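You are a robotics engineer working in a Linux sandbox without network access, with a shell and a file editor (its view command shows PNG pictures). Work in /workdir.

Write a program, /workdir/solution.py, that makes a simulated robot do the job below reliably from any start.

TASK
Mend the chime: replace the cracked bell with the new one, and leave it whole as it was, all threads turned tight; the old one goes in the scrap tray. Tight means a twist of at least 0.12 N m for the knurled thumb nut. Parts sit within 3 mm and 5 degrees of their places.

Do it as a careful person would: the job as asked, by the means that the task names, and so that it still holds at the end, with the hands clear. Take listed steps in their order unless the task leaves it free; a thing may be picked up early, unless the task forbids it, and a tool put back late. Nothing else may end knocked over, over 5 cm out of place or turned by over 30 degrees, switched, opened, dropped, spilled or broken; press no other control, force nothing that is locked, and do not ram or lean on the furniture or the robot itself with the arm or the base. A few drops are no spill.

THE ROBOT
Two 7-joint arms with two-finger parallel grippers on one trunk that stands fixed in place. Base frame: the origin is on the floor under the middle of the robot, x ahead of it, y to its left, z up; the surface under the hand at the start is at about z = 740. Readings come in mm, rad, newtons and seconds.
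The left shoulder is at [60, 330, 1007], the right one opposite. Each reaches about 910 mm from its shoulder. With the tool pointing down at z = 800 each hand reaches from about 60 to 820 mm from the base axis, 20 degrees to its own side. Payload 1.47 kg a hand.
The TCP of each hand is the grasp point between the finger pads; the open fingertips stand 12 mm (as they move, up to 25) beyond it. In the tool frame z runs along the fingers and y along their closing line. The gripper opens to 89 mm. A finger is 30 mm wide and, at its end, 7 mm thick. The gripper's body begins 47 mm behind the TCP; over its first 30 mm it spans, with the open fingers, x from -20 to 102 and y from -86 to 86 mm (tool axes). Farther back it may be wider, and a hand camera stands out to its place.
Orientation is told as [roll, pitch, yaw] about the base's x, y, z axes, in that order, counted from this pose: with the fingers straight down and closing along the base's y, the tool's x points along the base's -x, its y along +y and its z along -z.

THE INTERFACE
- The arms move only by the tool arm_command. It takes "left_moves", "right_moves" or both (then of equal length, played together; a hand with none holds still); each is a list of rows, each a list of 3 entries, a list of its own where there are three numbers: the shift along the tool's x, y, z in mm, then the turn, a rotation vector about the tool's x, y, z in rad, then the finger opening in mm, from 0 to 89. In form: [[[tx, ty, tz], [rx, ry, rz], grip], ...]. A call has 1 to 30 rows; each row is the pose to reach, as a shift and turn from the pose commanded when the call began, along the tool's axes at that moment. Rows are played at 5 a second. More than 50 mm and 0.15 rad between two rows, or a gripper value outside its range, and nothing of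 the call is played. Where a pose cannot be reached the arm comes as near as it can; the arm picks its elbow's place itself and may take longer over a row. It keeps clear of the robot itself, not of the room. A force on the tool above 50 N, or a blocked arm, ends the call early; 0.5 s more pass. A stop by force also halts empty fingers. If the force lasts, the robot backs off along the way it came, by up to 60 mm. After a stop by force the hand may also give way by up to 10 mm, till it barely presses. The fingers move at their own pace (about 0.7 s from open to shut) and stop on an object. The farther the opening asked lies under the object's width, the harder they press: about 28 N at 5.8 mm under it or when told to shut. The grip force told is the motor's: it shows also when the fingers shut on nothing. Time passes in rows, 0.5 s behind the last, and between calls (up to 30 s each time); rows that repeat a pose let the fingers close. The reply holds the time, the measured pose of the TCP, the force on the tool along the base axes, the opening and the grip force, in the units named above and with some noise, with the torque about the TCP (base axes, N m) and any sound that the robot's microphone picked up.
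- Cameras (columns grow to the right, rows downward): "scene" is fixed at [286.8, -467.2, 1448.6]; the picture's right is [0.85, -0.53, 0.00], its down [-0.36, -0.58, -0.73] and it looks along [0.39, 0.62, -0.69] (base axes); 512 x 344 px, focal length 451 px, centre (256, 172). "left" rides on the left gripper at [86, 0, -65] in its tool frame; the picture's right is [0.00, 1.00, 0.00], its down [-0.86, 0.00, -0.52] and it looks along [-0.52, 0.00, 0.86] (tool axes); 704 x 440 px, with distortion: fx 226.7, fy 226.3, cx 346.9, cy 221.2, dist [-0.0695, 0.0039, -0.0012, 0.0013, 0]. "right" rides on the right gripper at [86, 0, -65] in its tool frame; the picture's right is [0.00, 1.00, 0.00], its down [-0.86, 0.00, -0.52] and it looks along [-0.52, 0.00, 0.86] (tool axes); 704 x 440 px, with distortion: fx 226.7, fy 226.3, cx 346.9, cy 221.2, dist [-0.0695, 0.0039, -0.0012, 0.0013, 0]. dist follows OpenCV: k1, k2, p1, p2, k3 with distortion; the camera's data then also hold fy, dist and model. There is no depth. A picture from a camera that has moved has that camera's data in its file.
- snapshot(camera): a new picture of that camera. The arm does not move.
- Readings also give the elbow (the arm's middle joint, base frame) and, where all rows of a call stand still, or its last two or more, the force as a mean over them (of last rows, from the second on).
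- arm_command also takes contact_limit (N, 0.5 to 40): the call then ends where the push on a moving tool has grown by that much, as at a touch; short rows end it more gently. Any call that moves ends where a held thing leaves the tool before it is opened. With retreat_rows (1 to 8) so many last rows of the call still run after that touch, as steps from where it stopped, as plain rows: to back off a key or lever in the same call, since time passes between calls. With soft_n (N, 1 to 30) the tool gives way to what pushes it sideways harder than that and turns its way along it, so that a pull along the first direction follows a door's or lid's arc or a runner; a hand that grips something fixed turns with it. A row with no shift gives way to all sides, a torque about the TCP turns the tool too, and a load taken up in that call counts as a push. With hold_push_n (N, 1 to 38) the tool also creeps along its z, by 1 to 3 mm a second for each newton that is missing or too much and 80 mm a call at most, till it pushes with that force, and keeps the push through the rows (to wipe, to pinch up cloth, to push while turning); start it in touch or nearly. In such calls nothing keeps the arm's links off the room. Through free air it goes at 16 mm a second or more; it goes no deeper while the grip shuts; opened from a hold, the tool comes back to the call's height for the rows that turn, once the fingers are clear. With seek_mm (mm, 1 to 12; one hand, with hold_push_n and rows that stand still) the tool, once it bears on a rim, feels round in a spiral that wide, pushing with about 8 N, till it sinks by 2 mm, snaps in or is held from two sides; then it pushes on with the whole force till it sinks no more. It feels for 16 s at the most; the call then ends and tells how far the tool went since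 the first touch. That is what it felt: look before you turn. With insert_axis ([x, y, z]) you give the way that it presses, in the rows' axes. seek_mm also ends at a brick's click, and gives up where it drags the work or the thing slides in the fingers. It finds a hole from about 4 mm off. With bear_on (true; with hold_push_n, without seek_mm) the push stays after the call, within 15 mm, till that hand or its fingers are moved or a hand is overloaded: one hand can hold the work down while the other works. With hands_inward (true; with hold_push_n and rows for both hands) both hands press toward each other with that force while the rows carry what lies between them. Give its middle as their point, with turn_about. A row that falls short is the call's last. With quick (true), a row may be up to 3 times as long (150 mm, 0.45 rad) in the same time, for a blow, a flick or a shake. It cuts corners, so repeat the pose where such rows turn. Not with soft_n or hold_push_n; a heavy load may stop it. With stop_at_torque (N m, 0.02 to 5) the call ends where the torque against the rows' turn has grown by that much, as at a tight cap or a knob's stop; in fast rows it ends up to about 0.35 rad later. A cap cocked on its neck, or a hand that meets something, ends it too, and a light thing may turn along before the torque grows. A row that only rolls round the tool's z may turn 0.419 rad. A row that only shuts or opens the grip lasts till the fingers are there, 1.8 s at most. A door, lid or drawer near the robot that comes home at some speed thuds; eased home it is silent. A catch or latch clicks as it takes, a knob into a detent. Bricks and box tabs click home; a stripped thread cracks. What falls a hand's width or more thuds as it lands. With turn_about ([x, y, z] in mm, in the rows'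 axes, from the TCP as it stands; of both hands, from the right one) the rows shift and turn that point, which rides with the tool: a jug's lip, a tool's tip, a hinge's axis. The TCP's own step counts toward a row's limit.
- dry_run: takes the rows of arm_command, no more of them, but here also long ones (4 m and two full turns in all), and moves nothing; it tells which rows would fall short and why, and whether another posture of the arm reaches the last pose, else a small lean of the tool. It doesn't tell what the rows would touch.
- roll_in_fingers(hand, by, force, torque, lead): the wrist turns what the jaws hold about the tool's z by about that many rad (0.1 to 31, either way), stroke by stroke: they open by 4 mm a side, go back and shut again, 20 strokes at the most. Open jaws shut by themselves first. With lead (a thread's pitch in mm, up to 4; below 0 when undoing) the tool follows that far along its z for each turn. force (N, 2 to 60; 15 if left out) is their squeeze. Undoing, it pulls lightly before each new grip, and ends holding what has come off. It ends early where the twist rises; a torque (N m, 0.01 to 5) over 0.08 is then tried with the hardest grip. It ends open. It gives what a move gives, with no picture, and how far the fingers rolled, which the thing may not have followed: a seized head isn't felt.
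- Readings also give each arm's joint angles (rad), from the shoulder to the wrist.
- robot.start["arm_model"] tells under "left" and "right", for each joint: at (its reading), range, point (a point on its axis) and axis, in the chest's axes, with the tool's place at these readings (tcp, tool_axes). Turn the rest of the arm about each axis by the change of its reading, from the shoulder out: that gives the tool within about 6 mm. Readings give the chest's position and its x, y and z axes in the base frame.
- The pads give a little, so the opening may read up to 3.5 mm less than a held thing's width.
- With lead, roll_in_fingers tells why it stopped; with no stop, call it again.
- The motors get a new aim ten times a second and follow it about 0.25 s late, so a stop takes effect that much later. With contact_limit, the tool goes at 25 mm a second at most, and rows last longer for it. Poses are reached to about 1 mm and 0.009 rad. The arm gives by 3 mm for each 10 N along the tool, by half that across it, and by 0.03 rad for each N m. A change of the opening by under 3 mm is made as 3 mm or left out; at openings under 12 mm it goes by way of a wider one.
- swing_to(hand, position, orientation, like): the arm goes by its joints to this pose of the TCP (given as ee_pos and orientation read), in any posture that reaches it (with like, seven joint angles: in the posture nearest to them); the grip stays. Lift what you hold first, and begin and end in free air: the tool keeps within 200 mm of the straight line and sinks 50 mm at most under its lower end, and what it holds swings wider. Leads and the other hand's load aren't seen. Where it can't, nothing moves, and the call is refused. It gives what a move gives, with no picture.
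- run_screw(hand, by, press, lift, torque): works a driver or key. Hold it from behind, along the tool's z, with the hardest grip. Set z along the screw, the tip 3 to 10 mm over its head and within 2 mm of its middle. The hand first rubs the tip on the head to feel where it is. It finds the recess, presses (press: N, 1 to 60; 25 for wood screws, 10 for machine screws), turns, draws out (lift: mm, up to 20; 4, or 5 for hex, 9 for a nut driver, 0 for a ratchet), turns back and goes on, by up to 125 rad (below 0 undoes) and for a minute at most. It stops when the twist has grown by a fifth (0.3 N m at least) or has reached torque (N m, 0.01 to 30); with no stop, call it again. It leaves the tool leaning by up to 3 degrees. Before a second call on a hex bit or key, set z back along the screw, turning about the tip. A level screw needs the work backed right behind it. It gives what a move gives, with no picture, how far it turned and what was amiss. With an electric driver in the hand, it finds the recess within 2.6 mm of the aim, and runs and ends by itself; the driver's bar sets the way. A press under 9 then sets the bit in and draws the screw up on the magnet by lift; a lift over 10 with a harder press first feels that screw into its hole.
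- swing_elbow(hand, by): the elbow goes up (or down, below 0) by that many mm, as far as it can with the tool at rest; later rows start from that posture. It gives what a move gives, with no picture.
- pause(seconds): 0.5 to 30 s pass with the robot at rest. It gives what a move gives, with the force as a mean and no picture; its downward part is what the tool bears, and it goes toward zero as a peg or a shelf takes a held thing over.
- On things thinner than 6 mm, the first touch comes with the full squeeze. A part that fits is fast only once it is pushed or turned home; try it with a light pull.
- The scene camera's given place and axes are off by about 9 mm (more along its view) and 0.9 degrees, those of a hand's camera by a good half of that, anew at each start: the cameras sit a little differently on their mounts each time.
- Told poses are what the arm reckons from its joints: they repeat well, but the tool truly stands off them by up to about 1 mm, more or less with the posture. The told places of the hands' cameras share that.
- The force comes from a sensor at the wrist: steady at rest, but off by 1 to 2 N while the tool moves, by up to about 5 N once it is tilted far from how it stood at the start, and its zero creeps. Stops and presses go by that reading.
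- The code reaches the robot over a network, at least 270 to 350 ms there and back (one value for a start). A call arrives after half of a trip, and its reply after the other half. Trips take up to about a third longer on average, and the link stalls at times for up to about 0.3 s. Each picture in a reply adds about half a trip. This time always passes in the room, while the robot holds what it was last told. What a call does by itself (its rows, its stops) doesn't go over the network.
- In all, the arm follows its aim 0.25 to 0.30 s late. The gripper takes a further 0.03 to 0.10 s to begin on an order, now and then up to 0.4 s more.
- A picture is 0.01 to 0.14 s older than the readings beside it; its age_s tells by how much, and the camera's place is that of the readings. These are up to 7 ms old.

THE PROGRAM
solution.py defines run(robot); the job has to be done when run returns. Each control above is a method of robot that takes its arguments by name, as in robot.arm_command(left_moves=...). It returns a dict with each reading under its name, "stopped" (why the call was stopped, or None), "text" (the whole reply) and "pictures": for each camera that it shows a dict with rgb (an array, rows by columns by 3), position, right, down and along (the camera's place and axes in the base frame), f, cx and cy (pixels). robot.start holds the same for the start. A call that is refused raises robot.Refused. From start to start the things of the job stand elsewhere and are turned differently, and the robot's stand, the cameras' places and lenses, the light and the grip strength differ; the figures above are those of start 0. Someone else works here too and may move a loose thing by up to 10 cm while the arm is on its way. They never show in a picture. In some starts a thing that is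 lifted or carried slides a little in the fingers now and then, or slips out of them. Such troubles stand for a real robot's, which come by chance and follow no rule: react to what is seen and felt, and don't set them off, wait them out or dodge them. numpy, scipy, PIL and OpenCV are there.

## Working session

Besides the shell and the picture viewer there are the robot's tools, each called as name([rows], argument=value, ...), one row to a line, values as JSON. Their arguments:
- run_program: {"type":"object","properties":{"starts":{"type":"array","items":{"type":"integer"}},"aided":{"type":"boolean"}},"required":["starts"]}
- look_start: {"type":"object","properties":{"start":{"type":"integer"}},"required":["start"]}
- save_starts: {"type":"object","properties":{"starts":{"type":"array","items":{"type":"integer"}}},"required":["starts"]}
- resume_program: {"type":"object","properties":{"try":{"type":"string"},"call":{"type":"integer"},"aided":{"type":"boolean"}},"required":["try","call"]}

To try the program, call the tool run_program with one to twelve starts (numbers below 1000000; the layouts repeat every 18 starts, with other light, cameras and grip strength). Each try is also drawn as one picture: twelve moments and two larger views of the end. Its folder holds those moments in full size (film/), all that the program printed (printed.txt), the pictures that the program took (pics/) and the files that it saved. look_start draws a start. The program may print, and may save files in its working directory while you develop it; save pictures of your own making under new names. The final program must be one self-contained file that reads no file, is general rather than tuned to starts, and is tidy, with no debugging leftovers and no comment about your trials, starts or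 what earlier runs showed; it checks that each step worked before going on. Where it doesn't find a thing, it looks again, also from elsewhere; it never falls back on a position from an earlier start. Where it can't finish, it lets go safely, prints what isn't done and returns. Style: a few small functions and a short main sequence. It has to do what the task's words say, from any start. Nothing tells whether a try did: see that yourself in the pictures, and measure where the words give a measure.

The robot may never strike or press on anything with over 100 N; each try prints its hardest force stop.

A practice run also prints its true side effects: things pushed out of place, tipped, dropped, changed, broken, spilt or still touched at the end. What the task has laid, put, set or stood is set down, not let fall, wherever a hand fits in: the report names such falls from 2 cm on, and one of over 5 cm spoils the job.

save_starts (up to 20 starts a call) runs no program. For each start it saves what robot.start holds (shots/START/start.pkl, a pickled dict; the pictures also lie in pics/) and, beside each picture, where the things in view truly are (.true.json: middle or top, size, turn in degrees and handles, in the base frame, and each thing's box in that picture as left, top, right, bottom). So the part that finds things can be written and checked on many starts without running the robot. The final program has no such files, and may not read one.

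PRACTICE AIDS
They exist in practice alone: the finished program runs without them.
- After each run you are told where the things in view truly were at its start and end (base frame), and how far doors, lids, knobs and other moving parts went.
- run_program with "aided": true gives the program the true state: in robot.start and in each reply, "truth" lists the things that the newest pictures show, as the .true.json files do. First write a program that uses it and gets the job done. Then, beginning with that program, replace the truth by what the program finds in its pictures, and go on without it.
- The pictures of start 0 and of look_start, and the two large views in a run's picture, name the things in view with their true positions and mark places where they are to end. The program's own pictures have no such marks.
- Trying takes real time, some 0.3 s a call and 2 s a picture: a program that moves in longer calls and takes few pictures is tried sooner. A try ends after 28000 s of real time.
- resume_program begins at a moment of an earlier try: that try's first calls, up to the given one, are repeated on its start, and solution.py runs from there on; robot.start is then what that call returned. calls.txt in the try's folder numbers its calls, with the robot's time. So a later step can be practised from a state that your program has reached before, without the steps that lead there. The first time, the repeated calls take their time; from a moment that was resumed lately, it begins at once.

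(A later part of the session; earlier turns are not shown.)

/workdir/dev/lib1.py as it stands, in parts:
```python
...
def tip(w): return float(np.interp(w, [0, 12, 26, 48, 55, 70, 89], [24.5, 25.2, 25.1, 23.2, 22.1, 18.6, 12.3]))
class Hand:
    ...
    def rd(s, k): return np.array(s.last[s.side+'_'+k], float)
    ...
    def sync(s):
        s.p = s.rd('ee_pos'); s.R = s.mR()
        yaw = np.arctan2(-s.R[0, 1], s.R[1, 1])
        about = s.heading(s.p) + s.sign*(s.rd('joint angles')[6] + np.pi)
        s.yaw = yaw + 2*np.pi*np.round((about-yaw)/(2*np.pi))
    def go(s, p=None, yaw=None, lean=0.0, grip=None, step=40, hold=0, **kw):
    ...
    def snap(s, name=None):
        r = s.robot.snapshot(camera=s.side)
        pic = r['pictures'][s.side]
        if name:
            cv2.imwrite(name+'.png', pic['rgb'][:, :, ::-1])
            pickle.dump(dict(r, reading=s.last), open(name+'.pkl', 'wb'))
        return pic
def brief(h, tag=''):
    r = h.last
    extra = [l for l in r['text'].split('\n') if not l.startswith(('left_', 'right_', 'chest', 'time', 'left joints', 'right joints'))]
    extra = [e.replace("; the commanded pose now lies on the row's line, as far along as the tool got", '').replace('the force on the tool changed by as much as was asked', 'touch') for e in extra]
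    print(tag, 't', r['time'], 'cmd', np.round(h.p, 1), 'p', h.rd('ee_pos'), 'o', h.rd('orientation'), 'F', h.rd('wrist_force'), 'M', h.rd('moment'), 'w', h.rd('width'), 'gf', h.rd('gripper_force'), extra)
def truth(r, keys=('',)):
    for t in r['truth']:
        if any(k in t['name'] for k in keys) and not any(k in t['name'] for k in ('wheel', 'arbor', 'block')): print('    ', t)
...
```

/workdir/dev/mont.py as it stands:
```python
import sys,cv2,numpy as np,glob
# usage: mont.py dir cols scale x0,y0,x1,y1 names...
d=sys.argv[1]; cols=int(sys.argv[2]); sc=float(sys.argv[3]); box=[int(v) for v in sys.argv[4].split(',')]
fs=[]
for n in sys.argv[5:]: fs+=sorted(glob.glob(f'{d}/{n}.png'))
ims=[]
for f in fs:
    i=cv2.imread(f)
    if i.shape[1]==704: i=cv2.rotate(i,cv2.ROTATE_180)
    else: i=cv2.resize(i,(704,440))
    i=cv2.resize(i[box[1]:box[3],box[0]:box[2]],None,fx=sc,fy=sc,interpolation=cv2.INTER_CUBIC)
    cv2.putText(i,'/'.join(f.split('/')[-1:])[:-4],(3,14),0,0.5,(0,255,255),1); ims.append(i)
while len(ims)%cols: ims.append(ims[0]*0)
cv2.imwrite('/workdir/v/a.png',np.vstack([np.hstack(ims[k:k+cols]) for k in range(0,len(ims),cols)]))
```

```bash
cd /workdir; cut -c1-260 runs/008_start0/printed.txt | head -32; python3 dev/mont.py runs/008_start0 4 2 230,70,480,290 'f*'
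```

```text
6.28519330721692 [ 1.157  1.438 -1.913  1.213  1.56   1.936  3.061]
 t 366.4 cmd [560. 100. 960.] p [560.3  99.7 960.5] o [-0.005  0.002  0.094] F [0.  0.2 0. ] M [-0.02  0.01 -0.01] w 69.2 gf 0.1 []
[ 1.433  0.681 -1.328  1.672  0.682  1.34  -3.06 ] [ 137.   145.1 1226.9]
[ 1.358  0.866 -1.079  1.292  0.75   1.405 -2.719] [ 156.1  106.  1178. ]
 t 370.2 cmd [ 571. -157.  830.] p [ 570.  -157.5  830.3] o [-0.006  0.002  0.096] F [-0.4  0.3 -0.1] M [-0.04 -0.05  0.01] w 72.4 gf 0.1 []
   err [ 1.7  0.6 -0.9]   err [-0.3  0.3  0.7]   err [ 0.  -0.2 -0.6]
 t 374.8 cmd [ 572.4 -156.1  763.3] p [ 571.  -156.8  764.1] o [-0.006  0.002  0.096] F [-0.4  0.5  0. ] M [-0.07 -0.06  0.01] w 72.4 gf 0.0 []
 t 377.1 cmd [ 572.4 -156.1  763.3] p [ 571.  -156.7  763.9] o [-0.004  0.002  0.096] F [0.  0.3 0. ] M [-0.05 -0.02  0.  ] w 54.8 gf 27.8 []
   err [0.4 0.2 0.3]   err [0.5 0.4 0.2]   err [-0.9 -0.3 -0.4]   err [ 0.5 -0.1 -0.1]   err [-0.3  0.6  0.4]   err [-0.1 -0.7 -0.5]
 t 389.6 cmd [620.1  40.1 929.9] p [620.4  39.6 929.8] o [-0.004  0.002  0.096] F [-0.2  0.2 -0.7] M [-0.03 -0.01  0.  ] w 54.8 gf 28.4 []
     {'name': 'new bell', 'centre': [620.0, 40.0, 917.0], 'size': [55.0, 55.0, 21.0], 'yaw': -23.0, 'tilt': 0, 'foot_top_z': [906.0, 927.0]}
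     {'name': 'bell stand', 'centre': [620.0, 40.0, 820.0], 'size': [110.0, 110.0, 160.0], 'yaw': -90.0, 'tilt': 0, 'foot_top_z': [740.0, 900.0]}
   err [0.5 1.1 0.5]   err [-0.2  0.  -0.4]   err [-0.2  0.  -0.3]   err [-0.1  0.   0.1]
try 0 0 t 400.3 cmd [620.1  41.1 892. ] p [620.3  40.4 891.9] o [-0.004  0.002  0.096] F [-0.3  0.3 -0.9] M [-0.04 -0.04  0.01] w 54.8 gf 27.5 []
   err [0.5 0.5 0.2]   err [-0.2 -0.2 -0.6]   err [-0.2 -0.1  0.9]   err [ 0.2  0.6 -0.3]   err [-0.2 -0.2 -0.1]   err [-0.2 -0.2 -0.1]
try 1 0 t 415.5 cmd [620.9  40.4 892. ] p [620.9  39.5 891.4] o [-0.004  0.002  0.096] F [-0.5  0.3 -0.8] M [-0.06 -0.06  0.  ] w 54.8 gf 28.1 []
   err [-0.6  0.4  0.3]   err [ 0.4  0.  -0.5]   err [0.3 0.  0.3]   err [0.4 0.  0.3]   err [-0.8  0.7 -0.4]   err [-0.3 -1.3  0. ]
try -1 0 t 428.9 cmd [618.9  40.1 902.8] p [618.9  40.1 902.8] o [-0.004  0.002  0.098] F [ 3.7  0.  -2.4] M [-0.02 -0.01  0.01] w 54.8 gf 27.6 ['stopped in row 11 (left hand): touch']
   err [ 0.6  0.7 -1.3]   err [ 0.1 -0.1  0. ]
try 2 0 t 435.5 cmd [622.4  39.9 905.9] p [622.4  39.9 905.9] o [-0.004  0.002  0.096] F [-0.3  0.4  0.5] M [-0.04 -0.05  0.03] w 54.8 gf 27.7 ['stopped in row 11 (left hand): touch']
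   err [0.4 0.1 0. ]   err [0.3 0.1 0.1]   err [0.3 0.1 0.1]   err [-0.4 -0.7  0.6]   err [-0.6  0.7 -0.8]   err [ 0.5 -0.1 -0.2]
try -2 0 t 449.3 cmd [618.8  40.1 898.7] p [618.8  40.1 898.7] o [ 0.004 -0.004  0.096] F [-0.2 -0.5 -1.2] M [-0.02 -0.09  0.02] w 54.8 gf 27.8 ['stopped in row 15 (left hand): touch']
   err [ 0.3  0.1 -0.8]   err [-0.2 -0.9 -0.2]   err [0.2 0.  0. ]   err [ 0.2  0.1 -0.1]   err [ 0.2  0.1 -0.1]   err [ 0.2  0.1 -0.1]
try 0 1 t 462.4 cmd [620.   40.5 904.5] p [620.   40.5 904.5] o [-0.003  0.004  0.098] F [-1.1  0.1  0.1] M [-0.05 -0.06  0.03] w 54.8 gf 28.0 ['stopped in row 11 (left hand): touch']
   err [-0.5 -0.5  0.4]   err [ 0.   0.4 -0.5]   err [ 0.1  0.2 -0.3]   err [-0.5 -0.7  0.3]   err [0.  0.3 0.5]   err [ 0.9 -0.3 -0.1]
try 0 -1 t 475.0 cmd [620.5  39.1 905. ] p [620.5  39.1 905. ] o [ 0.004 -0.002  0.098] F [-0.4  0.2 -0.6] M [-0.03 -0.03  0.02] w 54.8 gf 28.1 ['stopped in row 9 (left hand): touch']
   err [0.4 0.3 0.5]   err [-0.3 -0.7  0. ]   err [0.4 0.3 0.2]   err [ 0.4  0.3 -0.7]   err [-1.  -0.1 -0.4]   err [0.4 0.3 0.7]
try 0 2 t 487.7 cmd [620.9  42.2 906.2] p [620.9  42.2 906.2] o [-0.004  0.003  0.096] F [-0.5  0.1  0.7] M [-0.03 -0.06  0.01] w 54.8 gf 28.0 ['stopped in row 10 (left hand): touch']
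   err [ 1.1 -0.4  0.4]   err [ 0.2  0.4 -0.1]   err [ 0.2  0.4 -0.2]   err [-0.2 -0.7  0. ]   err [-0.6  0.8  0.5]   err [-0.1 -0.9 -0.6]
try 0 -2 t 500.5 cmd [619.4  38.7 904.6] p [619.4  38.7 904.6] o [0.006 0.    0.096] F [-1.2  1.1 -0.3] M [ 0.   -0.06  0.02] w 54.8 gf 27.7 ['stopped in row 10 (left hand): touch']
   err [-0.1  1.1 -0.2]   err [-0.5  0.2 -0.1]   err [ 0.3 -0.4  0. ]   err [ 0.3 -0.4  0. ]   err [-0.4  0.1  0.3]   err [ 0.1  0.9 -0.4]
try 3 0 t 513.3 cmd [623.1  40.4 905.9] p [623.1  40.4 905.9] o [-0.007 -0.003  0.096] F [-0.3  0.2  0.4] M [-0.02 -0.04  0.02] w 54.8 gf 28.5 ['stopped in row 10 (left hand): touch']
```

View /workdir/v/a.png

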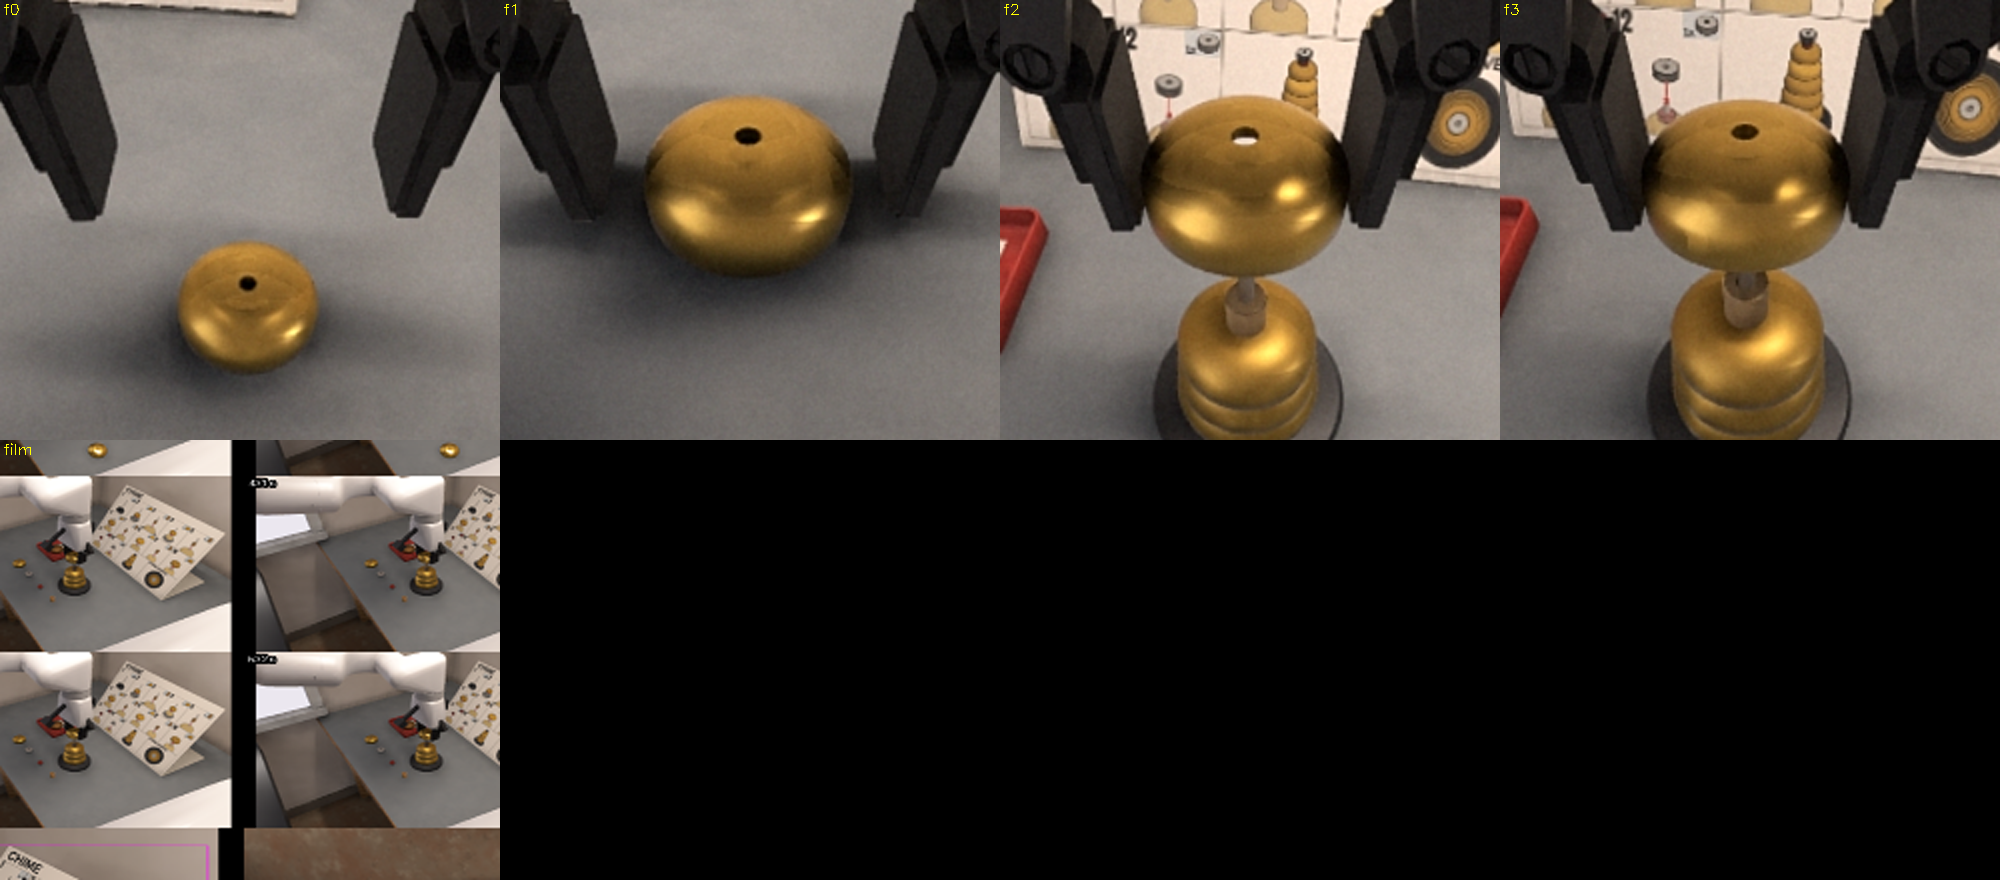

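```bash
cd /workdir; grep -n -B1 -A3 "389.6" runs/008_start0/calls.txt; cat >> dev/lib1.py <<'EOF'
def fine(h, p, tol=0.35, n=5, gain=0.8):
    p = np.array(p, float)
    for k in range(n):
        e = p - h.rd('ee_pos')
        if np.linalg.norm(e[:2]) < tol: break
        h.go(h.p + gain*e, hold=1)
def still(h, n=5, **kw):
    h.last = h.robot.arm_command(**{h.side+'_moves': [[[0,0,0],[0,0,0],float(h.grip)]]*n}, **kw); h.sync()
EOF
cat dev/lib1.py > solution.py; cat >> solution.py <<'EOF'
def run(robot):
    h = Hand(robot, 'left')
    for dx, dy, f in [(2, 0, 4), (-2, 1, 4), (0, -3, 6), (3, 2, 8)]:
        h.go([620+dx, 40+dy, 912], hold=1); fine(h, [620+dx, 40+dy, 912])
        h.go([h.p[0], h.p[1], 900], step=0.6, contact_limit=2); brief(h, f'try {dx} {dy}')
        still(h, 5, hold_push_n=f, seek_mm=4); brief(h, 'seek'); print(h.last['stopped'], [k for k in h.last if not k.startswith(('left', 'right'))])
        truth(robot.snapshot(camera='left'), ('new', 'stand'))
        h.go([h.p[0], h.p[1], 912], step=5)
    truth(robot.snapshot(camera='left'), ('new', 'stand'))
EOF
```

```text
143-143 388.4 s arm_command
144:144 389.6 s arm_command
145-145 389.9 s snapshot
146-146 390.4 s snapshot
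147-147 391.8 s arm_command
```

resume_program(try="008_start0", call=144, aided=true)

```text
start 0: the program ran to its end; ended at 475 s after 36 calls; force stops 0; side effects: wn bell4 is still touched; picture: runs/009_start0/film.png
truly, at the start (base frame, mm): largest bell middle [620.0, 40.0, 773.0], turned -90.0 degrees; second largest bell middle [620.0, 40.0, 797.0], turned -90.0 degrees; middle bell middle [620.0, 40.0, 821.0], turned -90.0 degrees; new bell middle [571.0, -157.0, 751.0], turned -23.0 degrees; smallest bell middle [620.0, 40.0, 869.0], turned -90.0 degrees; knurled thumb nut middle [620.0, 40.0, 893.0], turned -90.0 degrees; cracked bell middle [620.0, 40.0, 845.0], turned -90.0 degrees; scrap top [680.0, 260.0, 744.0], turned -90.0 degrees; fly arbor middle [493.0, -348.0, 777.0], turned -90.0 degrees; bell stand middle [620.0, 40.0, 820.0], turned -90.0 degrees; pin wheel middle [555.0, -383.0, 777.0], turned -90.0 degrees; warning wheel middle [493.0, -418.0, 777.0], turned -90.0 degrees; strike train block middle [525.0, -405.0, 748.0], turned -90.0 degrees
truly, at the end (base frame, mm): largest bell middle [620.0, 40.0, 773.0], turned -90.0 degrees; second largest bell middle [620.0, 40.0, 797.0], turned -90.0 degrees; middle bell middle [620.0, 40.0, 821.0], turned -90.0 degrees; boxwood spacer middle [620.0, 40.0, 843.0], turned -90.0 degrees; new bell middle [628.0, 39.0, 897.0], turned -42.0 degrees; boxwood spacer middle [521.0, 10.0, 750.0], turned -90.0 degrees; smallest bell middle [520.0, 250.0, 749.0], turned -90.0 degrees; red fibre collet middle [520.0, 90.0, 744.0], turned -89.0 degrees; knurled thumb nut middle [519.0, 170.0, 746.0], turned 87.0 degrees; cracked bell middle [680.0, 261.0, 755.0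], turned -90.0 degrees; scrap top [680.0, 260.0, 744.0], turned -90.0 degrees; bell stand middle [620.0, 40.0, 820.0], turned -90.0 degrees; scrap tray middle [680.0, 260.0, 752.0], turned -90.0 degrees; chime leaflet middle [907.0, 37.0, 873.0], turned -92.0 degrees; warning wheel middle [493.0, -418.0, 777.0], turned -90.0 degrees; fly arbor middle [493.0, -348.0, 777.0], turned -90.0 degrees
0, 'tilt': 0, 'foot_top_z': [740.0, 900.0]}
try 0 -3 t 447.6 cmd [620.1  37.3 906. ] p [620.1  37.3 906. ] o [-0.002  0.002  0.096] F [-0.3  0.3 -0.6] M [-0.01 -0.04  0.01] w 54.8 gf 28.4 ['stopped in row 13 (left hand): touch']
seek t 454.6 cmd [619.5  39.4 858.6] p [619.5  39.4 858.6] o [-0.005 -0.005  0.096] F [-0.7  0.4  1.2] M [-0.04 -0.09  0.01] w 54.8 gf 27.7 ['the left tool went since the first touch: [-0.9, 2.3, -47.2]', 'stopped in row 5 (left hand): it sank and bears again, or is held from two sides; the commanded pose is now the measured one']
stopped in row 5 (left hand): it sank and bears again, or is held from two sides; the commanded pose is now the measured one ['stopped', 'text', 'time', 'the left tool went since the first touch', 'chest position', 'chest axes', 'stopped in row 5 (left hand)', 'truth', 'pictures']
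     {'name': 'new bell', 'centre': [620.0, 40.0, 846.0], 'size': [55.0, 55.0, 21.0], 'yaw': -23.0, 'tilt': 4, 'foot_top_z': [833.0, 859.0]}
     {'name': 'bell stand', 'centre': [620.0, 40.0, 820.0], 'size': [110.0, 110.0, 160.0], 'yaw': -90.0, 'tilt': 0, 'foot_top_z': [740.0, 900.0]}
try 3 2 t 462.8 cmd [623.4  42.3 905.7] p [623.4  42.3 905.7] o [0.    0.002 0.096] F [-0.5  0.3  0.4] M [-0.05 -0.04  0.02] w 54.8 gf 28.5 ['stopped in row 13 (left hand): touch']
seek t 472.6 cmd [621.9  38.6 896.4] p [621.9  38.6 896.4] o [0.    0.    0.098] F [-0.7 -0.1 -0.8] M [ 0.   -0.09  0.02] w 54.8 gf 27.1 ['the left tool went since the first touch: [-2.2, -3.6, -9.4]', 'stopped in row 5 (left hand): it sank and bears again, or is held from two sides; the commanded pose is now the measured one']
stopped in row 5 (left hand): it sank and bears again, or is held from two sides; the commanded pose is now the measured one ['stopped', 'text', 'time', 'the left tool went since the first touch', 'chest position', 'chest axes', 'stopped in row 5 (left hand)', 'truth', 'pictures']
     {'name': 'new bell', 'centre': [627.0, 40.0, 882.0], 'size': [55.0, 55.0, 21.0], 'yaw': -42.0, 'tilt': 65, 'foot_top_z': [844.0, 919.0]}
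     {'name': 'bell stand', 'centre': [620.0, 40.0, 820.0], 'size': [110.0, 110.0, 160.0], 'yaw': -90.0, 'tilt': 0, 'foot_top_z': [740.0, 900.0]}
     {'name': 'new bell', 'centre': [628.0, 39.0, 897.0], 'size': [55.0, 55.0, 21.0], 'yaw': -42.0, 'tilt': 65, 'foot_top_z': [859.0, 935.0]}
     {'name': 'bell stand', 'centre': [620.0, 40.0, 820.0], 'size': [110.0, 110.0, 160.0], 'yaw': -90.0, 'tilt': 0, 'foot_top_z': [740.0, 900.0]}
```

```bash
cd /workdir; cut -c1-400 runs/009_start0/printed.txt
```

```text
try 2 0 t 400.9 cmd [621.4  39.5 904.4] p [621.4  39.5 904.4] o [-0.003  0.002  0.096] F [-0.8  0.3  0.3] M [-0.08 -0.03  0.02] w 54.8 gf 28.2 ['stopped in row 15 (left hand): touch']
seek t 409.0 cmd [620.3  40.  858.5] p [620.3  40.  858.5] o [-0.005  0.002  0.096] F [-0.8 -0.2  0.9] M [ 0.   -0.06  0.02] w 54.8 gf 27.9 ['the left tool went since the first touch: [-0.9, 0.3, -45.8]', 'stopped in row 5 (left hand): it sank and bears again, or is held from two sides; the commanded pose is now the measured one']
stopped in row 5 (left hand): it sank and bears again, or is held from two sides; the commanded pose is now the measured one ['stopped', 'text', 'time', 'the left tool went since the first touch', 'chest position', 'chest axes', 'stopped in row 5 (left hand)', 'truth', 'pictures']
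     {'name': 'new bell', 'centre': [620.0, 40.0, 845.0], 'size': [55.0, 55.0, 21.0], 'yaw': -23.0, 'tilt': 0, 'foot_top_z': [835.0, 856.0]}
     {'name': 'bell stand', 'centre': [620.0, 40.0, 820.0], 'size': [110.0, 110.0, 160.0], 'yaw': -90.0, 'tilt': 0, 'foot_top_z': [740.0, 900.0]}
try -2 1 t 423.8 cmd [618.9  40.4 904.9] p [618.9  40.4 904.9] o [-0.003  0.002  0.096] F [ 0.4 -0.2  0.6] M [-0.04 -0.02  0.02] w 54.8 gf 28.4 ['stopped in row 15 (left hand): touch']
seek t 433.3 cmd [618.9  39.8 859.2] p [618.9  39.8 859.2] o [-0.007 -0.005  0.096] F [-0.6  0.   0.8] M [-0.02 -0.07  0.01] w 54.8 gf 27.6 ['the left tool went since the first touch: [0.4, -0.8, -46.1]', 'stopped in row 5 (left hand): it sank and bears again, or is held from two sides; the commanded pose is now the measured one']
stopped in row 5 (left hand): it sank and bears again, or is held from two sides; the commanded pose is now the measured one ['stopped', 'text', 'time', 'the left tool went since the first touch', 'chest position', 'chest axes', 'stopped in row 5 (left hand)', 'truth', 'pictures']
     {'name': 'new bell', 'centre': [619.0, 40.0, 846.0], 'size': [55.0, 55.0, 21.0], 'yaw': -23.0, 'tilt': 6, 'foot_top_z': [832.0, 860.0]}
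     {'name': 'bell stand', 'centre': [620.0, 40.0, 820.0], 'size': [110.0, 110.0, 160.0], 'yaw': -90.0, 'tilt': 0, 'foot_top_z': [740.0, 900.0]}
try 0 -3 t 447.6 cmd [620.1  37.3 906. ] p [620.1  37.3 906. ] o [-0.002  0.002  0.096] F [-0.3  0.3 -0.6] M [-0.01 -0.04  0.01] w 54.8 gf 28.4 ['stopped in row 13 (left hand): touch']
seek t 454.6 cmd [619.5  39.4 858.6] p [619.5  39.4 858.6] o [-0.005 -0.005  0.096] F [-0.7  0.4  1.2] M [-0.04 -0.09  0.01] w 54.8 gf 27.7 ['the left tool went since the first touch: [-0.9, 2.3, -47.2]', 'stopped in row 5 (left hand): it sank and bears again, or is held from two sides; the commanded pose is now the measured one']
stopped in row 5 (left hand): it sank and bears again, or is held from two sides; the commanded pose is now the measured one ['stopped', 'text', 'time', 'the left tool went since the first touch', 'chest position', 'chest axes', 'stopped in row 5 (left hand)', 'truth', 'pictures']
     {'name': 'new bell', 'centre': [620.0, 40.0, 846.0], 'size': [55.0, 55.0, 21.0], 'yaw': -23.0, 'tilt': 4, 'foot_top_z': [833.0, 859.0]}
     {'name': 'bell stand', 'centre': [620.0, 40.0, 820.0], 'size': [110.0, 110.0, 160.0], 'yaw': -90.0, 'tilt': 0, 'foot_top_z': [740.0, 900.0]}
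try 3 2 t 462.8 cmd [623.4  42.3 905.7] p [623.4  42.3 905.7] o [0.    0.002 0.096] F [-0.5  0.3  0.4] M [-0.05 -0.04  0.02] w 54.8 gf 28.5 ['stopped in row 13 (left hand): touch']
seek t 472.6 cmd [621.9  38.6 896.4] p [621.9  38.6 896.4] o [0.    0.    0.098] F [-0.7 -0.1 -0.8] M [ 0.   -0.09  0.02] w 54.8 gf 27.1 ['the left tool went since the first touch: [-2.2, -3.6, -9.4]', 'stopped in row 5 (left hand): it sank and bears again, or is held from two sides; the commanded pose is now the measured one']
stopped in row 5 (left hand): it sank and bears again, or is held from two sides; the commanded pose is now the measured one ['stopped', 'text', 'time', 'the left tool went since the first touch', 'chest position', 'chest axes', 'stopped in row 5 (left hand)', 'truth', 'pictures']
     {'name': 'new bell', 'centre': [627.0, 40.0, 882.0], 'size': [55.0, 55.0, 21.0], 'yaw': -42.0, 'tilt': 65, 'foot_top_z': [844.0, 919.0]}
     {'name': 'bell stand', 'centre': [620.0, 40.0, 820.0], 'size': [110.0, 110.0, 160.0], 'yaw': -90.0, 'tilt': 0, 'foot_top_z': [740.0, 900.0]}
     {'name': 'new bell', 'centre': [628.0, 39.0, 897.0], 'size': [55.0, 55.0, 21.0], 'yaw': -42.0, 'tilt': 65, 'foot_top_z': [859.0, 935.0]}
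     {'name': 'bell stand', 'centre': [620.0, 40.0, 820.0], 'size': [110.0, 110.0, 160.0], 'yaw': -90.0, 'tilt': 0, 'foot_top_z': [740.0, 900.0]}
```

```bash
cd /workdir; cat dev/lib1.py > solution.py; cat >> solution.py <<'EOF'
def thread(h, xy, z_meet, z_seat, w, name, release=True):
    h.go([xy[0], xy[1], z_meet+3], hold=1); fine(h, [xy[0], xy[1], z_meet+3]); brief(h, 'over'); h.snap(name+'_over')
    h.go([h.p[0], h.p[1], z_meet-5], step=0.6, contact_limit=2.5); brief(h, 'enter')
    if h.last['stopped']:
        still(h, 5, hold_push_n=4, seek_mm=2); brief(h, 'seek')
    else:
        h.go([h.p[0], h.p[1], z_seat-3], step=2, contact_limit=4, soft_n=1.5); brief(h, 'seat')
    h.snap(name+'_seat')
    if release:
        h.go(grip=w+14, hold=2); h.go([h.p[0], h.p[1], 935]); h.snap(name+'_done')
    truth(h.robot.snapshot(camera='left'), ('new', 'spacer', 'smallest', 'collet', 'nut'))
def fetch(h, xy, w, name):
    h.go([xy[0], xy[1], 900], yaw=0.2, grip=w+16)
    h.go([xy[0], xy[1], 741+tip(w)], hold=1); fine(h, [xy[0], xy[1], 741+tip(w)]); h.snap(name+'_open')
    h.go(grip=0, hold=3); brief(h, 'grip')
    h.go([xy[0], xy[1], 935]); h.go([620, 40, 935])
def run(robot):
    h = Hand(robot, 'left')
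    thread(h, (620.3, 40), 906, 858.5, 55, 'g0')
    fetch(h, (521, 10), 16, 'g1'); thread(h, (620.3, 40), 926.2, 882.2, 16, 'g1')
    fetch(h, (520, 250), 48, 'g2'); thread(h, (620.3, 40), 908.2, 884.2, 48, 'g2')
    fetch(h, (520, 90), 18, 'g3'); thread(h, (620.3, 40), 926.2, 905.2, 18, 'g3')
    fetch(h, (519.4, 170), 26, 'g4'); thread(h, (620.3, 40), 926.2, 915, 26, 'g4', False)
    for k in range(5):
        h.last = robot.roll_in_fingers(hand='left', by=31, lead=1.0, force=15, torque=0.2); h.sync(); brief(h)
        truth(h.robot.snapshot(camera='left'), ('nut', 'stand'))
        if 'stopped:' in h.last['text']: break
    h.snap('g5')
EOF
```

```text
(no output)
```

resume_program(try="008_start0", call=144, aided=true)

```text
start 0: the program ran to its end; ended at 702 s after 108 calls; force stops 0; side effects: none; picture: runs/010_start0/film.png
truly, at the start (base frame, mm): largest bell middle [620.0, 40.0, 773.0], turned -90.0 degrees; second largest bell middle [620.0, 40.0, 797.0], turned -90.0 degrees; middle bell middle [620.0, 40.0, 821.0], turned -90.0 degrees; new bell middle [571.0, -157.0, 751.0], turned -23.0 degrees; smallest bell middle [620.0, 40.0, 869.0], turned -90.0 degrees; knurled thumb nut middle [620.0, 40.0, 893.0], turned -90.0 degrees; cracked bell middle [620.0, 40.0, 845.0], turned -90.0 degrees; scrap top [680.0, 260.0, 744.0], turned -90.0 degrees; fly arbor middle [493.0, -348.0, 777.0], turned -90.0 degrees; bell stand middle [620.0, 40.0, 820.0], turned -90.0 degrees; pin wheel middle [555.0, -383.0, 777.0], turned -90.0 degrees; warning wheel middle [493.0, -418.0, 777.0], turned -90.0 degrees; strike train block middle [525.0, -405.0, 748.0], turned -90.0 degrees
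truly, at the end (base frame, mm): largest bell middle [620.0, 40.0, 773.0], turned -90.0 degrees; second largest bell middle [620.0, 40.0, 797.0], turned -90.0 degrees; middle bell middle [620.0, 40.0, 821.0], turned -90.0 degrees; new bell middle [620.0, 40.0, 845.0], turned -24.0 degrees; smallest bell middle [620.0, 40.0, 869.0], turned -93.0 degrees; red fibre collet middle [620.0, 40.0, 882.0], turned -90.0 degrees; knurled thumb nut middle [620.0, 40.0, 893.0], turned 25.0 degrees; cracked bell middle [680.0, 261.0, 755.0], turned -90.0 degrees; scrap top [680.0, 260.0, 744.0], turned -90.0 degrees; bell stand middle [620.0, 40.0, 820.0], turned -90.0 degrees; scrap tray middle [680.0, 260.0, 752.0], turned -90.0 degrees; warning wheel middle [493.0, -418.0, 777.0], turned -90.0 degrees; chime leaflet middle [907.0, 37.0, 873.0], turned -92.0 degrees; fly arbor middle [493.0, -348.0, 777.0], turned -90.0 degrees; great wheel middle [555.0, -453.0, 777.0], turned -90.0 degrees; pin wheel middle [555.0, -383.0, 777.0], turned -90.0 degrees
918.3] p [620.6  40.2 918.3] o [-0.002  0.     0.197] F [-0.3  0.2 -0.2] M [-0.1  -0.1   0.01] w 25.2 gf 27.7 ['stopped in row 3 (left hand): touch']
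     {'name': 'boxwood spacer', 'centre': [620.0, 40.0, 843.0], 'size': [16.0, 16.0, 20.0], 'yaw': -90.0, 'tilt': 0, 'foot_top_z': [833.0, 853.0]}
     {'name': 'new bell', 'centre': [620.0, 40.0, 845.0], 'size': [55.0, 55.0, 21.0], 'yaw': -23.0, 'tilt': 0, 'foot_top_z': [835.0, 856.0]}
     {'name': 'boxwood spacer', 'centre': [620.0, 40.0, 866.0], 'size': [16.0, 16.0, 20.0], 'yaw': -92.0, 'tilt': 0, 'foot_top_z': [856.0, 876.0]}
     {'name': 'smallest bell', 'centre': [620.0, 40.0, 869.0], 'size': [48.0, 48.0, 19.0], 'yaw': -92.0, 'tilt': 0, 'foot_top_z': [860.0, 879.0]}
     {'name': 'red fibre collet', 'centre': [620.0, 40.0, 883.0], 'size': [18.0, 18.0, 8.0], 'yaw': -89.0, 'tilt': 0, 'foot_top_z': [879.0, 887.0]}
     {'name': 'knurled thumb nut', 'centre': [620.0, 40.0, 899.0], 'size': [26.0, 26.0, 13.0], 'yaw': 87.0, 'tilt': 0, 'foot_top_z': [893.0, 906.0]}
 t 595.7 cmd [619.9  39.9 916.7] p [619.9  39.9 916.7] o [0.007 0.014 0.018] F [-0.4  0.  -0.5] M [ 0.   -0.06  0.  ] w 38.4 gf 0.2 ['fingers rolled: 15.882', 'strokes: 6']
     {'name': 'knurled thumb nut', 'centre': [620.0, 40.0, 897.0], 'size': [26.0, 26.0, 13.0], 'yaw': -103.0, 'tilt': 0, 'foot_top_z': [890.0, 903.0]}
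     {'name': 'bell stand', 'centre': [620.0, 40.0, 820.0], 'size': [110.0, 110.0, 160.0], 'yaw': -90.0, 'tilt': 0, 'foot_top_z': [740.0, 900.0]}
 t 657.1 cmd [620.3  39.4 915.3] p [620.3  39.4 915.3] o [ 0.016  0.009 -0.342] F [-0.5  0.1 -0.3] M [-0.02 -0.07  0.01] w 38.4 gf 0.0 ['fingers rolled: 16.057', 'strokes: 6']
     {'name': 'knurled thumb nut', 'centre': [620.0, 40.0, 894.0], 'size': [26.0, 26.0, 13.0], 'yaw': 56.0, 'tilt': 0, 'foot_top_z': [888.0, 901.0]}
     {'name': 'bell stand', 'centre': [620.0, 40.0, 820.0], 'size': [110.0, 110.0, 160.0], 'yaw': -90.0, 'tilt': 0, 'foot_top_z': [740.0, 900.0]}
 t 701.5 cmd [619.5  39.9 914.6] p [619.5  39.9 914.6] o [-0.007 -0.019  2.267] F [-0.1 -0.1 -0.2] M [0.02 0.   0.02] w 38.4 gf 0.0 ['fingers rolled: 6.318', 'strokes: 5', 'stopped: the twist at the wrist rose to the torque asked for']
     {'name': 'knurled thumb nut', 'centre': [620.0, 40.0, 893.0], 'size': [26.0, 26.0, 13.0], 'yaw': 25.0, 'tilt': 0, 'foot_top_z': [886.0, 899.0]}
     {'name': 'bell stand', 'centre': [620.0, 40.0, 820.0], 'size': [110.0, 110.0, 160.0], 'yaw': -90.0, 'tilt': 0, 'foot_top_z': [740.0, 900.0]}
```

```bash
cd /workdir; cut -c1-400 runs/010_start0/printed.txt
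```

```text
over t 397.1 cmd [621.1  39.6 909.2] p [620.2  40.4 909.1] o [-0.003  0.002  0.096] F [-0.5 -0.1 -0.7] M [ 0.02 -0.05  0.01] w 54.8 gf 28.2 []
enter t 401.2 cmd [621.1  39.6 901. ] p [620.4  40.4 900.8] o [-0.003  0.002  0.096] F [-0.4  0.6 -0.8] M [-0.09 -0.04  0.02] w 54.8 gf 28.2 []
seat t 406.8 cmd [620.7  40.  858.5] p [620.7  40.  858.5] o [-0.003  0.002  0.096] F [-0.9  0.   1. ] M [ 0.04 -0.04  0.01] w 54.8 gf 27.3 ['stopped in row 23 (left hand): touch']
     {'name': 'boxwood spacer', 'centre': [620.0, 40.0, 843.0], 'size': [16.0, 16.0, 20.0], 'yaw': -90.0, 'tilt': 0, 'foot_top_z': [833.0, 853.0]}
     {'name': 'new bell', 'centre': [620.0, 40.0, 845.0], 'size': [55.0, 55.0, 21.0], 'yaw': -23.0, 'tilt': 0, 'foot_top_z': [835.0, 856.0]}
     {'name': 'boxwood spacer', 'centre': [521.0, 10.0, 750.0], 'size': [16.0, 16.0, 20.0], 'yaw': -90.0, 'tilt': 0, 'foot_top_z': [740.0, 760.0]}
     {'name': 'smallest bell', 'centre': [520.0, 250.0, 749.0], 'size': [48.0, 48.0, 19.0], 'yaw': -90.0, 'tilt': 0, 'foot_top_z': [740.0, 759.0]}
     {'name': 'red fibre collet', 'centre': [520.0, 90.0, 744.0], 'size': [18.0, 18.0, 8.0], 'yaw': -89.0, 'tilt': 0, 'foot_top_z': [740.0, 748.0]}
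     {'name': 'knurled thumb nut', 'centre': [519.0, 170.0, 746.0], 'size': [26.0, 26.0, 13.0], 'yaw': 87.0, 'tilt': 0, 'foot_top_z': [740.0, 753.0]}
grip t 423.0 cmd [520.8   9.7 766.8] p [521.1   8.9 767. ] o [0.    0.    0.197] F [-0.6  0.2  0.3] M [-0.03 -0.08  0.01] w 15.6 gf 27.7 []
over t 435.4 cmd [619.7  40.1 929.2] p [620.2  39.4 928.9] o [0.    0.    0.197] F [-0.5  0.2  0.3] M [-0.03 -0.07  0.01] w 15.6 gf 27.8 []
enter t 439.5 cmd [619.7  40.1 921.2] p [619.8  39.8 921. ] o [0.    0.    0.197] F [-0.7  0.1 -0.2] M [-0.02 -0.09  0.02] w 15.6 gf 28.0 []
seat t 444.4 cmd [620.3  39.7 882.6] p [620.3  39.7 882.6] o [0.    0.    0.197] F [-0.5  0.1  1.1] M [-0.01 -0.07  0.02] w 15.6 gf 27.1 ['stopped in row 21 (left hand): touch']
     {'name': 'boxwood spacer', 'centre': [620.0, 40.0, 843.0], 'size': [16.0, 16.0, 20.0], 'yaw': -90.0, 'tilt': 0, 'foot_top_z': [833.0, 853.0]}
     {'name': 'new bell', 'centre': [620.0, 40.0, 845.0], 'size': [55.0, 55.0, 21.0], 'yaw': -23.0, 'tilt': 0, 'foot_top_z': [835.0, 856.0]}
     {'name': 'boxwood spacer', 'centre': [620.0, 40.0, 866.0], 'size': [16.0, 16.0, 20.0], 'yaw': -92.0, 'tilt': 0, 'foot_top_z': [856.0, 876.0]}
     {'name': 'smallest bell', 'centre': [520.0, 250.0, 749.0], 'size': [48.0, 48.0, 19.0], 'yaw': -90.0, 'tilt': 0, 'foot_top_z': [740.0, 759.0]}
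     {'name': 'red fibre collet', 'centre': [520.0, 90.0, 744.0], 'size': [18.0, 18.0, 8.0], 'yaw': -89.0, 'tilt': 0, 'foot_top_z': [740.0, 748.0]}
     {'name': 'knurled thumb nut', 'centre': [519.0, 170.0, 746.0], 'size': [26.0, 26.0, 13.0], 'yaw': 87.0, 'tilt': 0, 'foot_top_z': [740.0, 753.0]}
grip t 456.3 cmd [520.4 249.7 763.9] p [520.  249.7 763.7] o [0.    0.    0.197] F [-0.4  0.1 -0.3] M [-0.03 -0.05  0.02] w 47.2 gf 27.5 []
over t 465.3 cmd [620.6  39.8 911.1] p [620.5  40.  911.8] o [0.    0.    0.197] F [-0.1 -0.3 -1.6] M [ 0.03 -0.02  0.01] w 47.2 gf 27.5 []
enter t 469.4 cmd [620.6  39.8 903.2] p [620.6  40.  902.8] o [0.    0.    0.197] F [-0.7 -0.1 -0.8] M [ 0.01 -0.1   0.03] w 47.2 gf 27.7 []
seat t 471.6 cmd [620.4  39.6 892.8] p [620.4  39.6 892.8] o [0.    0.    0.197] F [-1.   0.1 -1. ] M [-0.02 -0.07  0.02] w 47.2 gf 28.0 ['stopped in row 7 (left hand): touch']
     {'name': 'boxwood spacer', 'centre': [620.0, 40.0, 843.0], 'size': [16.0, 16.0, 20.0], 'yaw': -90.0, 'tilt': 0, 'foot_top_z': [833.0, 853.0]}
     {'name': 'new bell', 'centre': [620.0, 40.0, 845.0], 'size': [55.0, 55.0, 21.0], 'yaw': -23.0, 'tilt': 0, 'foot_top_z': [835.0, 856.0]}
     {'name': 'boxwood spacer', 'centre': [620.0, 40.0, 866.0], 'size': [16.0, 16.0, 20.0], 'yaw': -92.0, 'tilt': 0, 'foot_top_z': [856.0, 876.0]}
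     {'name': 'smallest bell', 'centre': [620.0, 40.0, 869.0], 'size': [48.0, 48.0, 19.0], 'yaw': -92.0, 'tilt': 0, 'foot_top_z': [860.0, 879.0]}
     {'name': 'red fibre collet', 'centre': [520.0, 90.0, 744.0], 'size': [18.0, 18.0, 8.0], 'yaw': -89.0, 'tilt': 0, 'foot_top_z': [740.0, 748.0]}
     {'name': 'knurled thumb nut', 'centre': [519.0, 170.0, 746.0], 'size': [26.0, 26.0, 13.0], 'yaw': 87.0, 'tilt': 0, 'foot_top_z': [740.0, 753.0]}
grip t 487.8 cmd [519.8  89.4 766.2] p [519.5  89.6 766.4] o [0.    0.    0.197] F [-0.5  0.1 -0.3] M [-0.02 -0.05  0.01] w 17.6 gf 28.3 []
over t 496.0 cmd [620.1  39.6 929. ] p [620.5  39.8 929.5] o [0.    0.    0.197] F [-0.4  0.2 -0.3] M [-0.04 -0.06  0.01] w 17.6 gf 28.0 []
enter t 499.5 cmd [620.8  39.5 925. ] p [620.8  39.5 925. ] o [0.002 0.002 0.197] F [-0.9  0.1  0.2] M [ 0.   -0.05  0.02] w 17.6 gf 27.9 ['stopped in row 11 (left hand): touch']
seek t 504.1 cmd [619.9  39.9 905.1] p [619.9  39.9 905.1] o [0.    0.    0.197] F [-0.2  0.2  0.8] M [-0.05 -0.05  0.01] w 17.6 gf 27.6 ['the left tool went since the first touch: [-0.8, 0.1, -20.1]', 'stopped in row 5 (left hand): it sank and bears again, or is held from two sides; the commanded pose is now the measured one']
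     {'name': 'boxwood spacer', 'centre': [620.0, 40.0, 843.0], 'size': [16.0, 16.0, 20.0], 'yaw': -90.0, 'tilt': 0, 'foot_top_z': [833.0, 853.0]}
     {'name': 'new bell', 'centre': [620.0, 40.0, 845.0], 'size': [55.0, 55.0, 21.0], 'yaw': -23.0, 'tilt': 0, 'foot_top_z': [835.0, 856.0]}
     {'name': 'boxwood spacer', 'centre': [620.0, 40.0, 866.0], 'size': [16.0, 16.0, 20.0], 'yaw': -92.0, 'tilt': 0, 'foot_top_z': [856.0, 876.0]}
     {'name': 'smallest bell', 'centre': [620.0, 40.0, 869.0], 'size': [48.0, 48.0, 19.0], 'yaw': -92.0, 'tilt': 0, 'foot_top_z': [860.0, 879.0]}
     {'name': 'red fibre collet', 'centre': [620.0, 40.0, 883.0], 'size': [18.0, 18.0, 8.0], 'yaw': -89.0, 'tilt': 0, 'foot_top_z': [879.0, 887.0]}
     {'name': 'knurled thumb nut', 'centre': [519.0, 170.0, 746.0], 'size': [26.0, 26.0, 13.0], 'yaw': 87.0, 'tilt': 0, 'foot_top_z': [740.0, 753.0]}
grip t 518.0 cmd [518.9 170.4 766.4] p [519.4 169.7 765.7] o [0.    0.    0.197] F [-0.7  0.3 -0.3] M [-0.06 -0.09  0.02] w 25.2 gf 27.6 []
over t 529.1 cmd [619.7  40.4 929.8] p [620.1  39.6 929.4] o [0.    0.    0.197] F [-0.5  0.3 -0.7] M [-0.05 -0.05  0.02] w 25.2 gf 28.0 []
enter t 533.5 cmd [619.7  40.4 921.2] p [620.2  40.1 920.9] o [0.    0.    0.197] F [-0.5  0.1 -0.8] M [-0.02 -0.1   0.02] w 25.2 gf 28.4 []
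seat t 534.8 cmd [620.6  40.2 918.3] p [620.6  40.2 918.3] o [-0.002  0.     0.197] F [-0.3  0.2 -0.2] M [-0.1  -0.1   0.01] w 25.2 gf 27.7 ['stopped in row 3 (left hand): touch']
     {'name': 'boxwood spacer', 'centre': [620.0, 40.0, 843.0], 'size': [16.0, 16.0, 20.0], 'yaw': -90.0, 'tilt': 0, 'foot_top_z': [833.0, 853.0]}
     {'name': 'new bell', 'centre': [620.0, 40.0, 845.0], 'size': [55.0, 55.0, 21.0], 'yaw': -23.0, 'tilt': 0, 'foot_top_z': [835.0, 856.0]}
     {'name': 'boxwood spacer', 'centre': [620.0, 40.0, 866.0], 'size': [16.0, 16.0, 20.0], 'yaw': -92.0, 'tilt': 0, 'foot_top_z': [856.0, 876.0]}
     {'name': 'smallest bell', 'centre': [620.0, 40.0, 869.0], 'size': [48.0, 48.0, 19.0], 'yaw': -92.0, 'tilt': 0, 'foot_top_z': [860.0, 879.0]}
     {'name': 'red fibre collet', 'centre': [620.0, 40.0, 883.0], 'size': [18.0, 18.0, 8.0], 'yaw': -89.0, 'tilt': 0, 'foot_top_z': [879.0, 887.0]}
     {'name': 'knurled thumb nut', 'centre': [620.0, 40.0, 899.0], 'size': [26.0, 26.0, 13.0], 'yaw': 87.0, 'tilt': 0, 'foot_top_z': [893.0, 906.0]}
 t 595.7 cmd [619.9  39.9 916.7] p [619.9  39.9 916.7] o [0.007 0.014 0.018] F [-0.4  0.  -0.5] M [ 0.   -0.06  0.  ] w 38.4 gf 0.2 ['fingers rolled: 15.882', 'strokes: 6']
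     {'name': 'knurled thumb nut', 'centre': [620.0, 40.0, 897.0], 'size': [26.0, 26.0, 13.0], 'yaw': -103.0, 'tilt': 0, 'foot_top_z': [890.0, 903.0]}
     {'name': 'bell stand', 'centre': [620.0, 40.0, 820.0], 'size': [110.0, 110.0, 160.0], 'yaw': -90.0, 'tilt': 0, 'foot_top_z': [740.0, 900.0]}
 t 657.1 cmd [620.3  39.4 915.3] p [620.3  39.4 915.3] o [ 0.016  0.009 -0.342] F [-0.5  0.1 -0.3] M [-0.02 -0.07  0.01] w 38.4 gf 0.0 ['fingers rolled: 16.057', 'strokes: 6']
     {'name': 'knurled thumb nut', 'centre': [620.0, 40.0, 894.0], 'size': [26.0, 26.0, 13.0], 'yaw': 56.0, 'tilt': 0, 'foot_top_z': [888.0, 901.0]}
     {'name': 'bell stand', 'centre': [620.0, 40.0, 820.0], 'size': [110.0, 110.0, 160.0], 'yaw': -90.0, 'tilt': 0, 'foot_top_z': [740.0, 900.0]}
 t 701.5 cmd [619.5  39.9 914.6] p [619.5  39.9 914.6] o [-0.007 -0.019  2.267] F [-0.1 -0.1 -0.2] M [0.02 0.   0.02] w 38.4 gf 0.0 ['fingers rolled: 6.318', 'strokes: 5', 'stopped: the twist at the wrist rose to the torque asked for']
     {'name': 'knurled thumb nut', 'centre': [620.0, 40.0, 893.0], 'size': [26.0, 26.0, 13.0], 'yaw': 25.0, 'tilt': 0, 'foot_top_z': [886.0, 899.0]}
     {'name': 'bell stand', 'centre': [620.0, 40.0, 820.0], 'size': [110.0, 110.0, 160.0], 'yaw': -90.0, 'tilt': 0, 'foot_top_z': [740.0, 900.0]}
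```

```bash
cd /workdir; cat > dev/vis0.py <<'EOF'
import numpy as np, cv2, json, glob, pickle
from scipy.spatial.transform import Rotation as Rot
from scipy.optimize import least_squares
from scipy.ndimage import map_coordinates
def load(path):
    pic = json.load(open(path[:-4]+'.json')); pic['rgb'] = cv2.imread(path)[:, :, ::-1].copy()
    return pic
def loadpk(path):
    r = pickle.load(open(path, 'rb')); return list(r['pictures'].values())[0]
class View:
    def __init__(s, pic, mount=np.zeros(6)):
        s.pic = pic; s.rgb = pic['rgb']
        s.p0 = np.array(pic['position'], float); s.R0 = np.array([pic['right'], pic['down'], pic['along']], float).T
        s.K = np.array([[pic['f'], 0, pic['cx']], [0, pic.get('fy', pic['f']), pic['cy']], [0, 0, 1]], float)
        s.dist = np.array(pic.get('dist', np.zeros(5)), float)
        s.img = cv2.GaussianBlur(s.rgb.astype(np.float32), (0, 0), 0.6)
        s.set(mount)
    def set(s, mount):
        s.p = s.p0 + s.R0 @ mount[:3]; s.R = s.R0 @ Rot.from_rotvec(np.asarray(mount[3:])/100).as_matrix()
    def px(s, P):
        c = (np.asarray(P, float) - s.p) @ s.R
        x, y = c[..., 0]/c[..., 2], c[..., 1]/c[..., 2]
        k1, k2, p1, p2, k3 = s.dist; r2 = x*x+y*y; g = 1 + r2*(k1 + r2*(k2 + r2*k3))
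        return np.stack([s.K[0, 0]*(x*g + 2*p1*x*y + p2*(r2+2*x*x)) + s.K[0, 2], s.K[1, 1]*(y*g + p1*(r2+2*y*y) + 2*p2*x*y) + s.K[1, 2]], -1)
    def sample(s, uv):
        uv = np.asarray(uv, np.float32)
        return np.stack([map_coordinates(s.img[..., c], [uv[..., 1], uv[..., 0]], order=1, mode='nearest') for c in range(3)], -1)
ANG = np.linspace(0, 2*np.pi, 96, endpoint=False)
def rings(profile):
    return np.array([[r*np.cos(a), r*np.sin(a), z] for r, z in profile for a in ANG])
def outline(view, P, gap=2.0):
    uv = view.px(P); idx = cv2.convexHull(uv.astype(np.float32), returnPoints=False)[:, 0]; idx = np.r_[idx, idx[0]]
    s = np.r_[0, np.cumsum(np.linalg.norm(np.diff(uv[idx], axis=0), axis=1))]
    t = np.linspace(0, s[-1], max(16, int(s[-1]/gap)), endpoint=False)
    Q = np.stack([np.interp(t, s, P[idx, k]) for k in range(3)], -1)
    q = view.px(Q); d = np.roll(q, -1, 0) - np.roll(q, 1, 0); n = d[:, ::-1]*[1, -1]; n /= np.linalg.norm(n, axis=1)[:, None]
    return Q, q, n
def edges(view, q, n, reach):
    t = np.arange(-reach-1, reach+1.01, 0.25)
    c = view.sample(q[:, None] + n[:, None]*t[None, :, None])
    g = np.linalg.norm(c[:, 4:] - c[:, :-4], axis=-1); t = t[2:-2]
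    peak = (g[:, 1:-1] >= g[:, :-2]) & (g[:, 1:-1] > g[:, 2:])
    k = np.argmax(peak*np.minimum(g[:, 1:-1], 40+g[:, 1:-1]*0.1)*np.exp(-0.5*(t[1:-1]/reach*1.5)**2), 1)+1; i = np.arange(len(q))
    w = np.exp(-0.5*((t[None]-t[k][:, None])/0.6)**2)*g**2
    return (w*t).sum(1)/(w.sum(1)+1e-9), g[i, k]*peak[i, k-1]
def draw(view, items, box=None, sc=4):
    if box is None:
        a = np.vstack([i[0] for i in items]); box = np.r_[a.min(0)-12, a.max(0)+12].astype(int).clip(0, None)
    im = cv2.resize(view.rgb[box[1]:box[3], box[0]:box[2], ::-1], None, fx=sc, fy=sc, interpolation=cv2.INTER_CUBIC)
    for q, col in items:
        for u in q: cv2.circle(im, tuple(int(v) for v in np.round(((u-box[:2]+0.5)*sc-0.5)*16)), 16, col, -1, cv2.LINE_AA, 4)
    return cv2.rotate(im, cv2.ROTATE_180)
def sheet(ims, cols=4, path='/workdir/v/a.png'):
    H = max(i.shape[0] for i in ims); W = max(i.shape[1] for i in ims)
    ims = [cv2.copyMakeBorder(i, 0, H-i.shape[0], 0, W-i.shape[1], 0) for i in ims]
    while len(ims) % cols: ims.append(ims[0]*0)
    cv2.imwrite(path, np.vstack([np.hstack(ims[k:k+cols]) for k in range(0, len(ims), cols)]))
EOF
cat > dev/t1.py <<'EOF'
from vis0 import *
def bell(R,H):
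    return [(R*a,H*b) for a,b in [(1,0),(1,.3),(.96,.5),(.86,.7),(.68,.87),(.45,.97),(.25,1)]]
S=[([(55,0),(55,12)],740),(bell(38,28),759),(bell(34.5,25.5),784.5),(bell(31,23),810),(bell(27.5,21),835),(bell(24,19),860),([(9,0),(9,8)],879),([(13,0),(13,13)],887)]
ims=[]
for f in ['runs/003_start0/b0.pkl','runs/003_start0/b1.pkl','runs/003_start0/b3.pkl','runs/002_start0/a3.pkl']:
    v=View(loadpk('/workdir/'+f))
    ims.append(draw(v,[(outline(v,rings(p)+[620,40,z],4)[1],(0,255,0)) for p,z in S]))
sheet(ims)
EOF
cd dev; python3 t1.py
```

```text
(no output)
```

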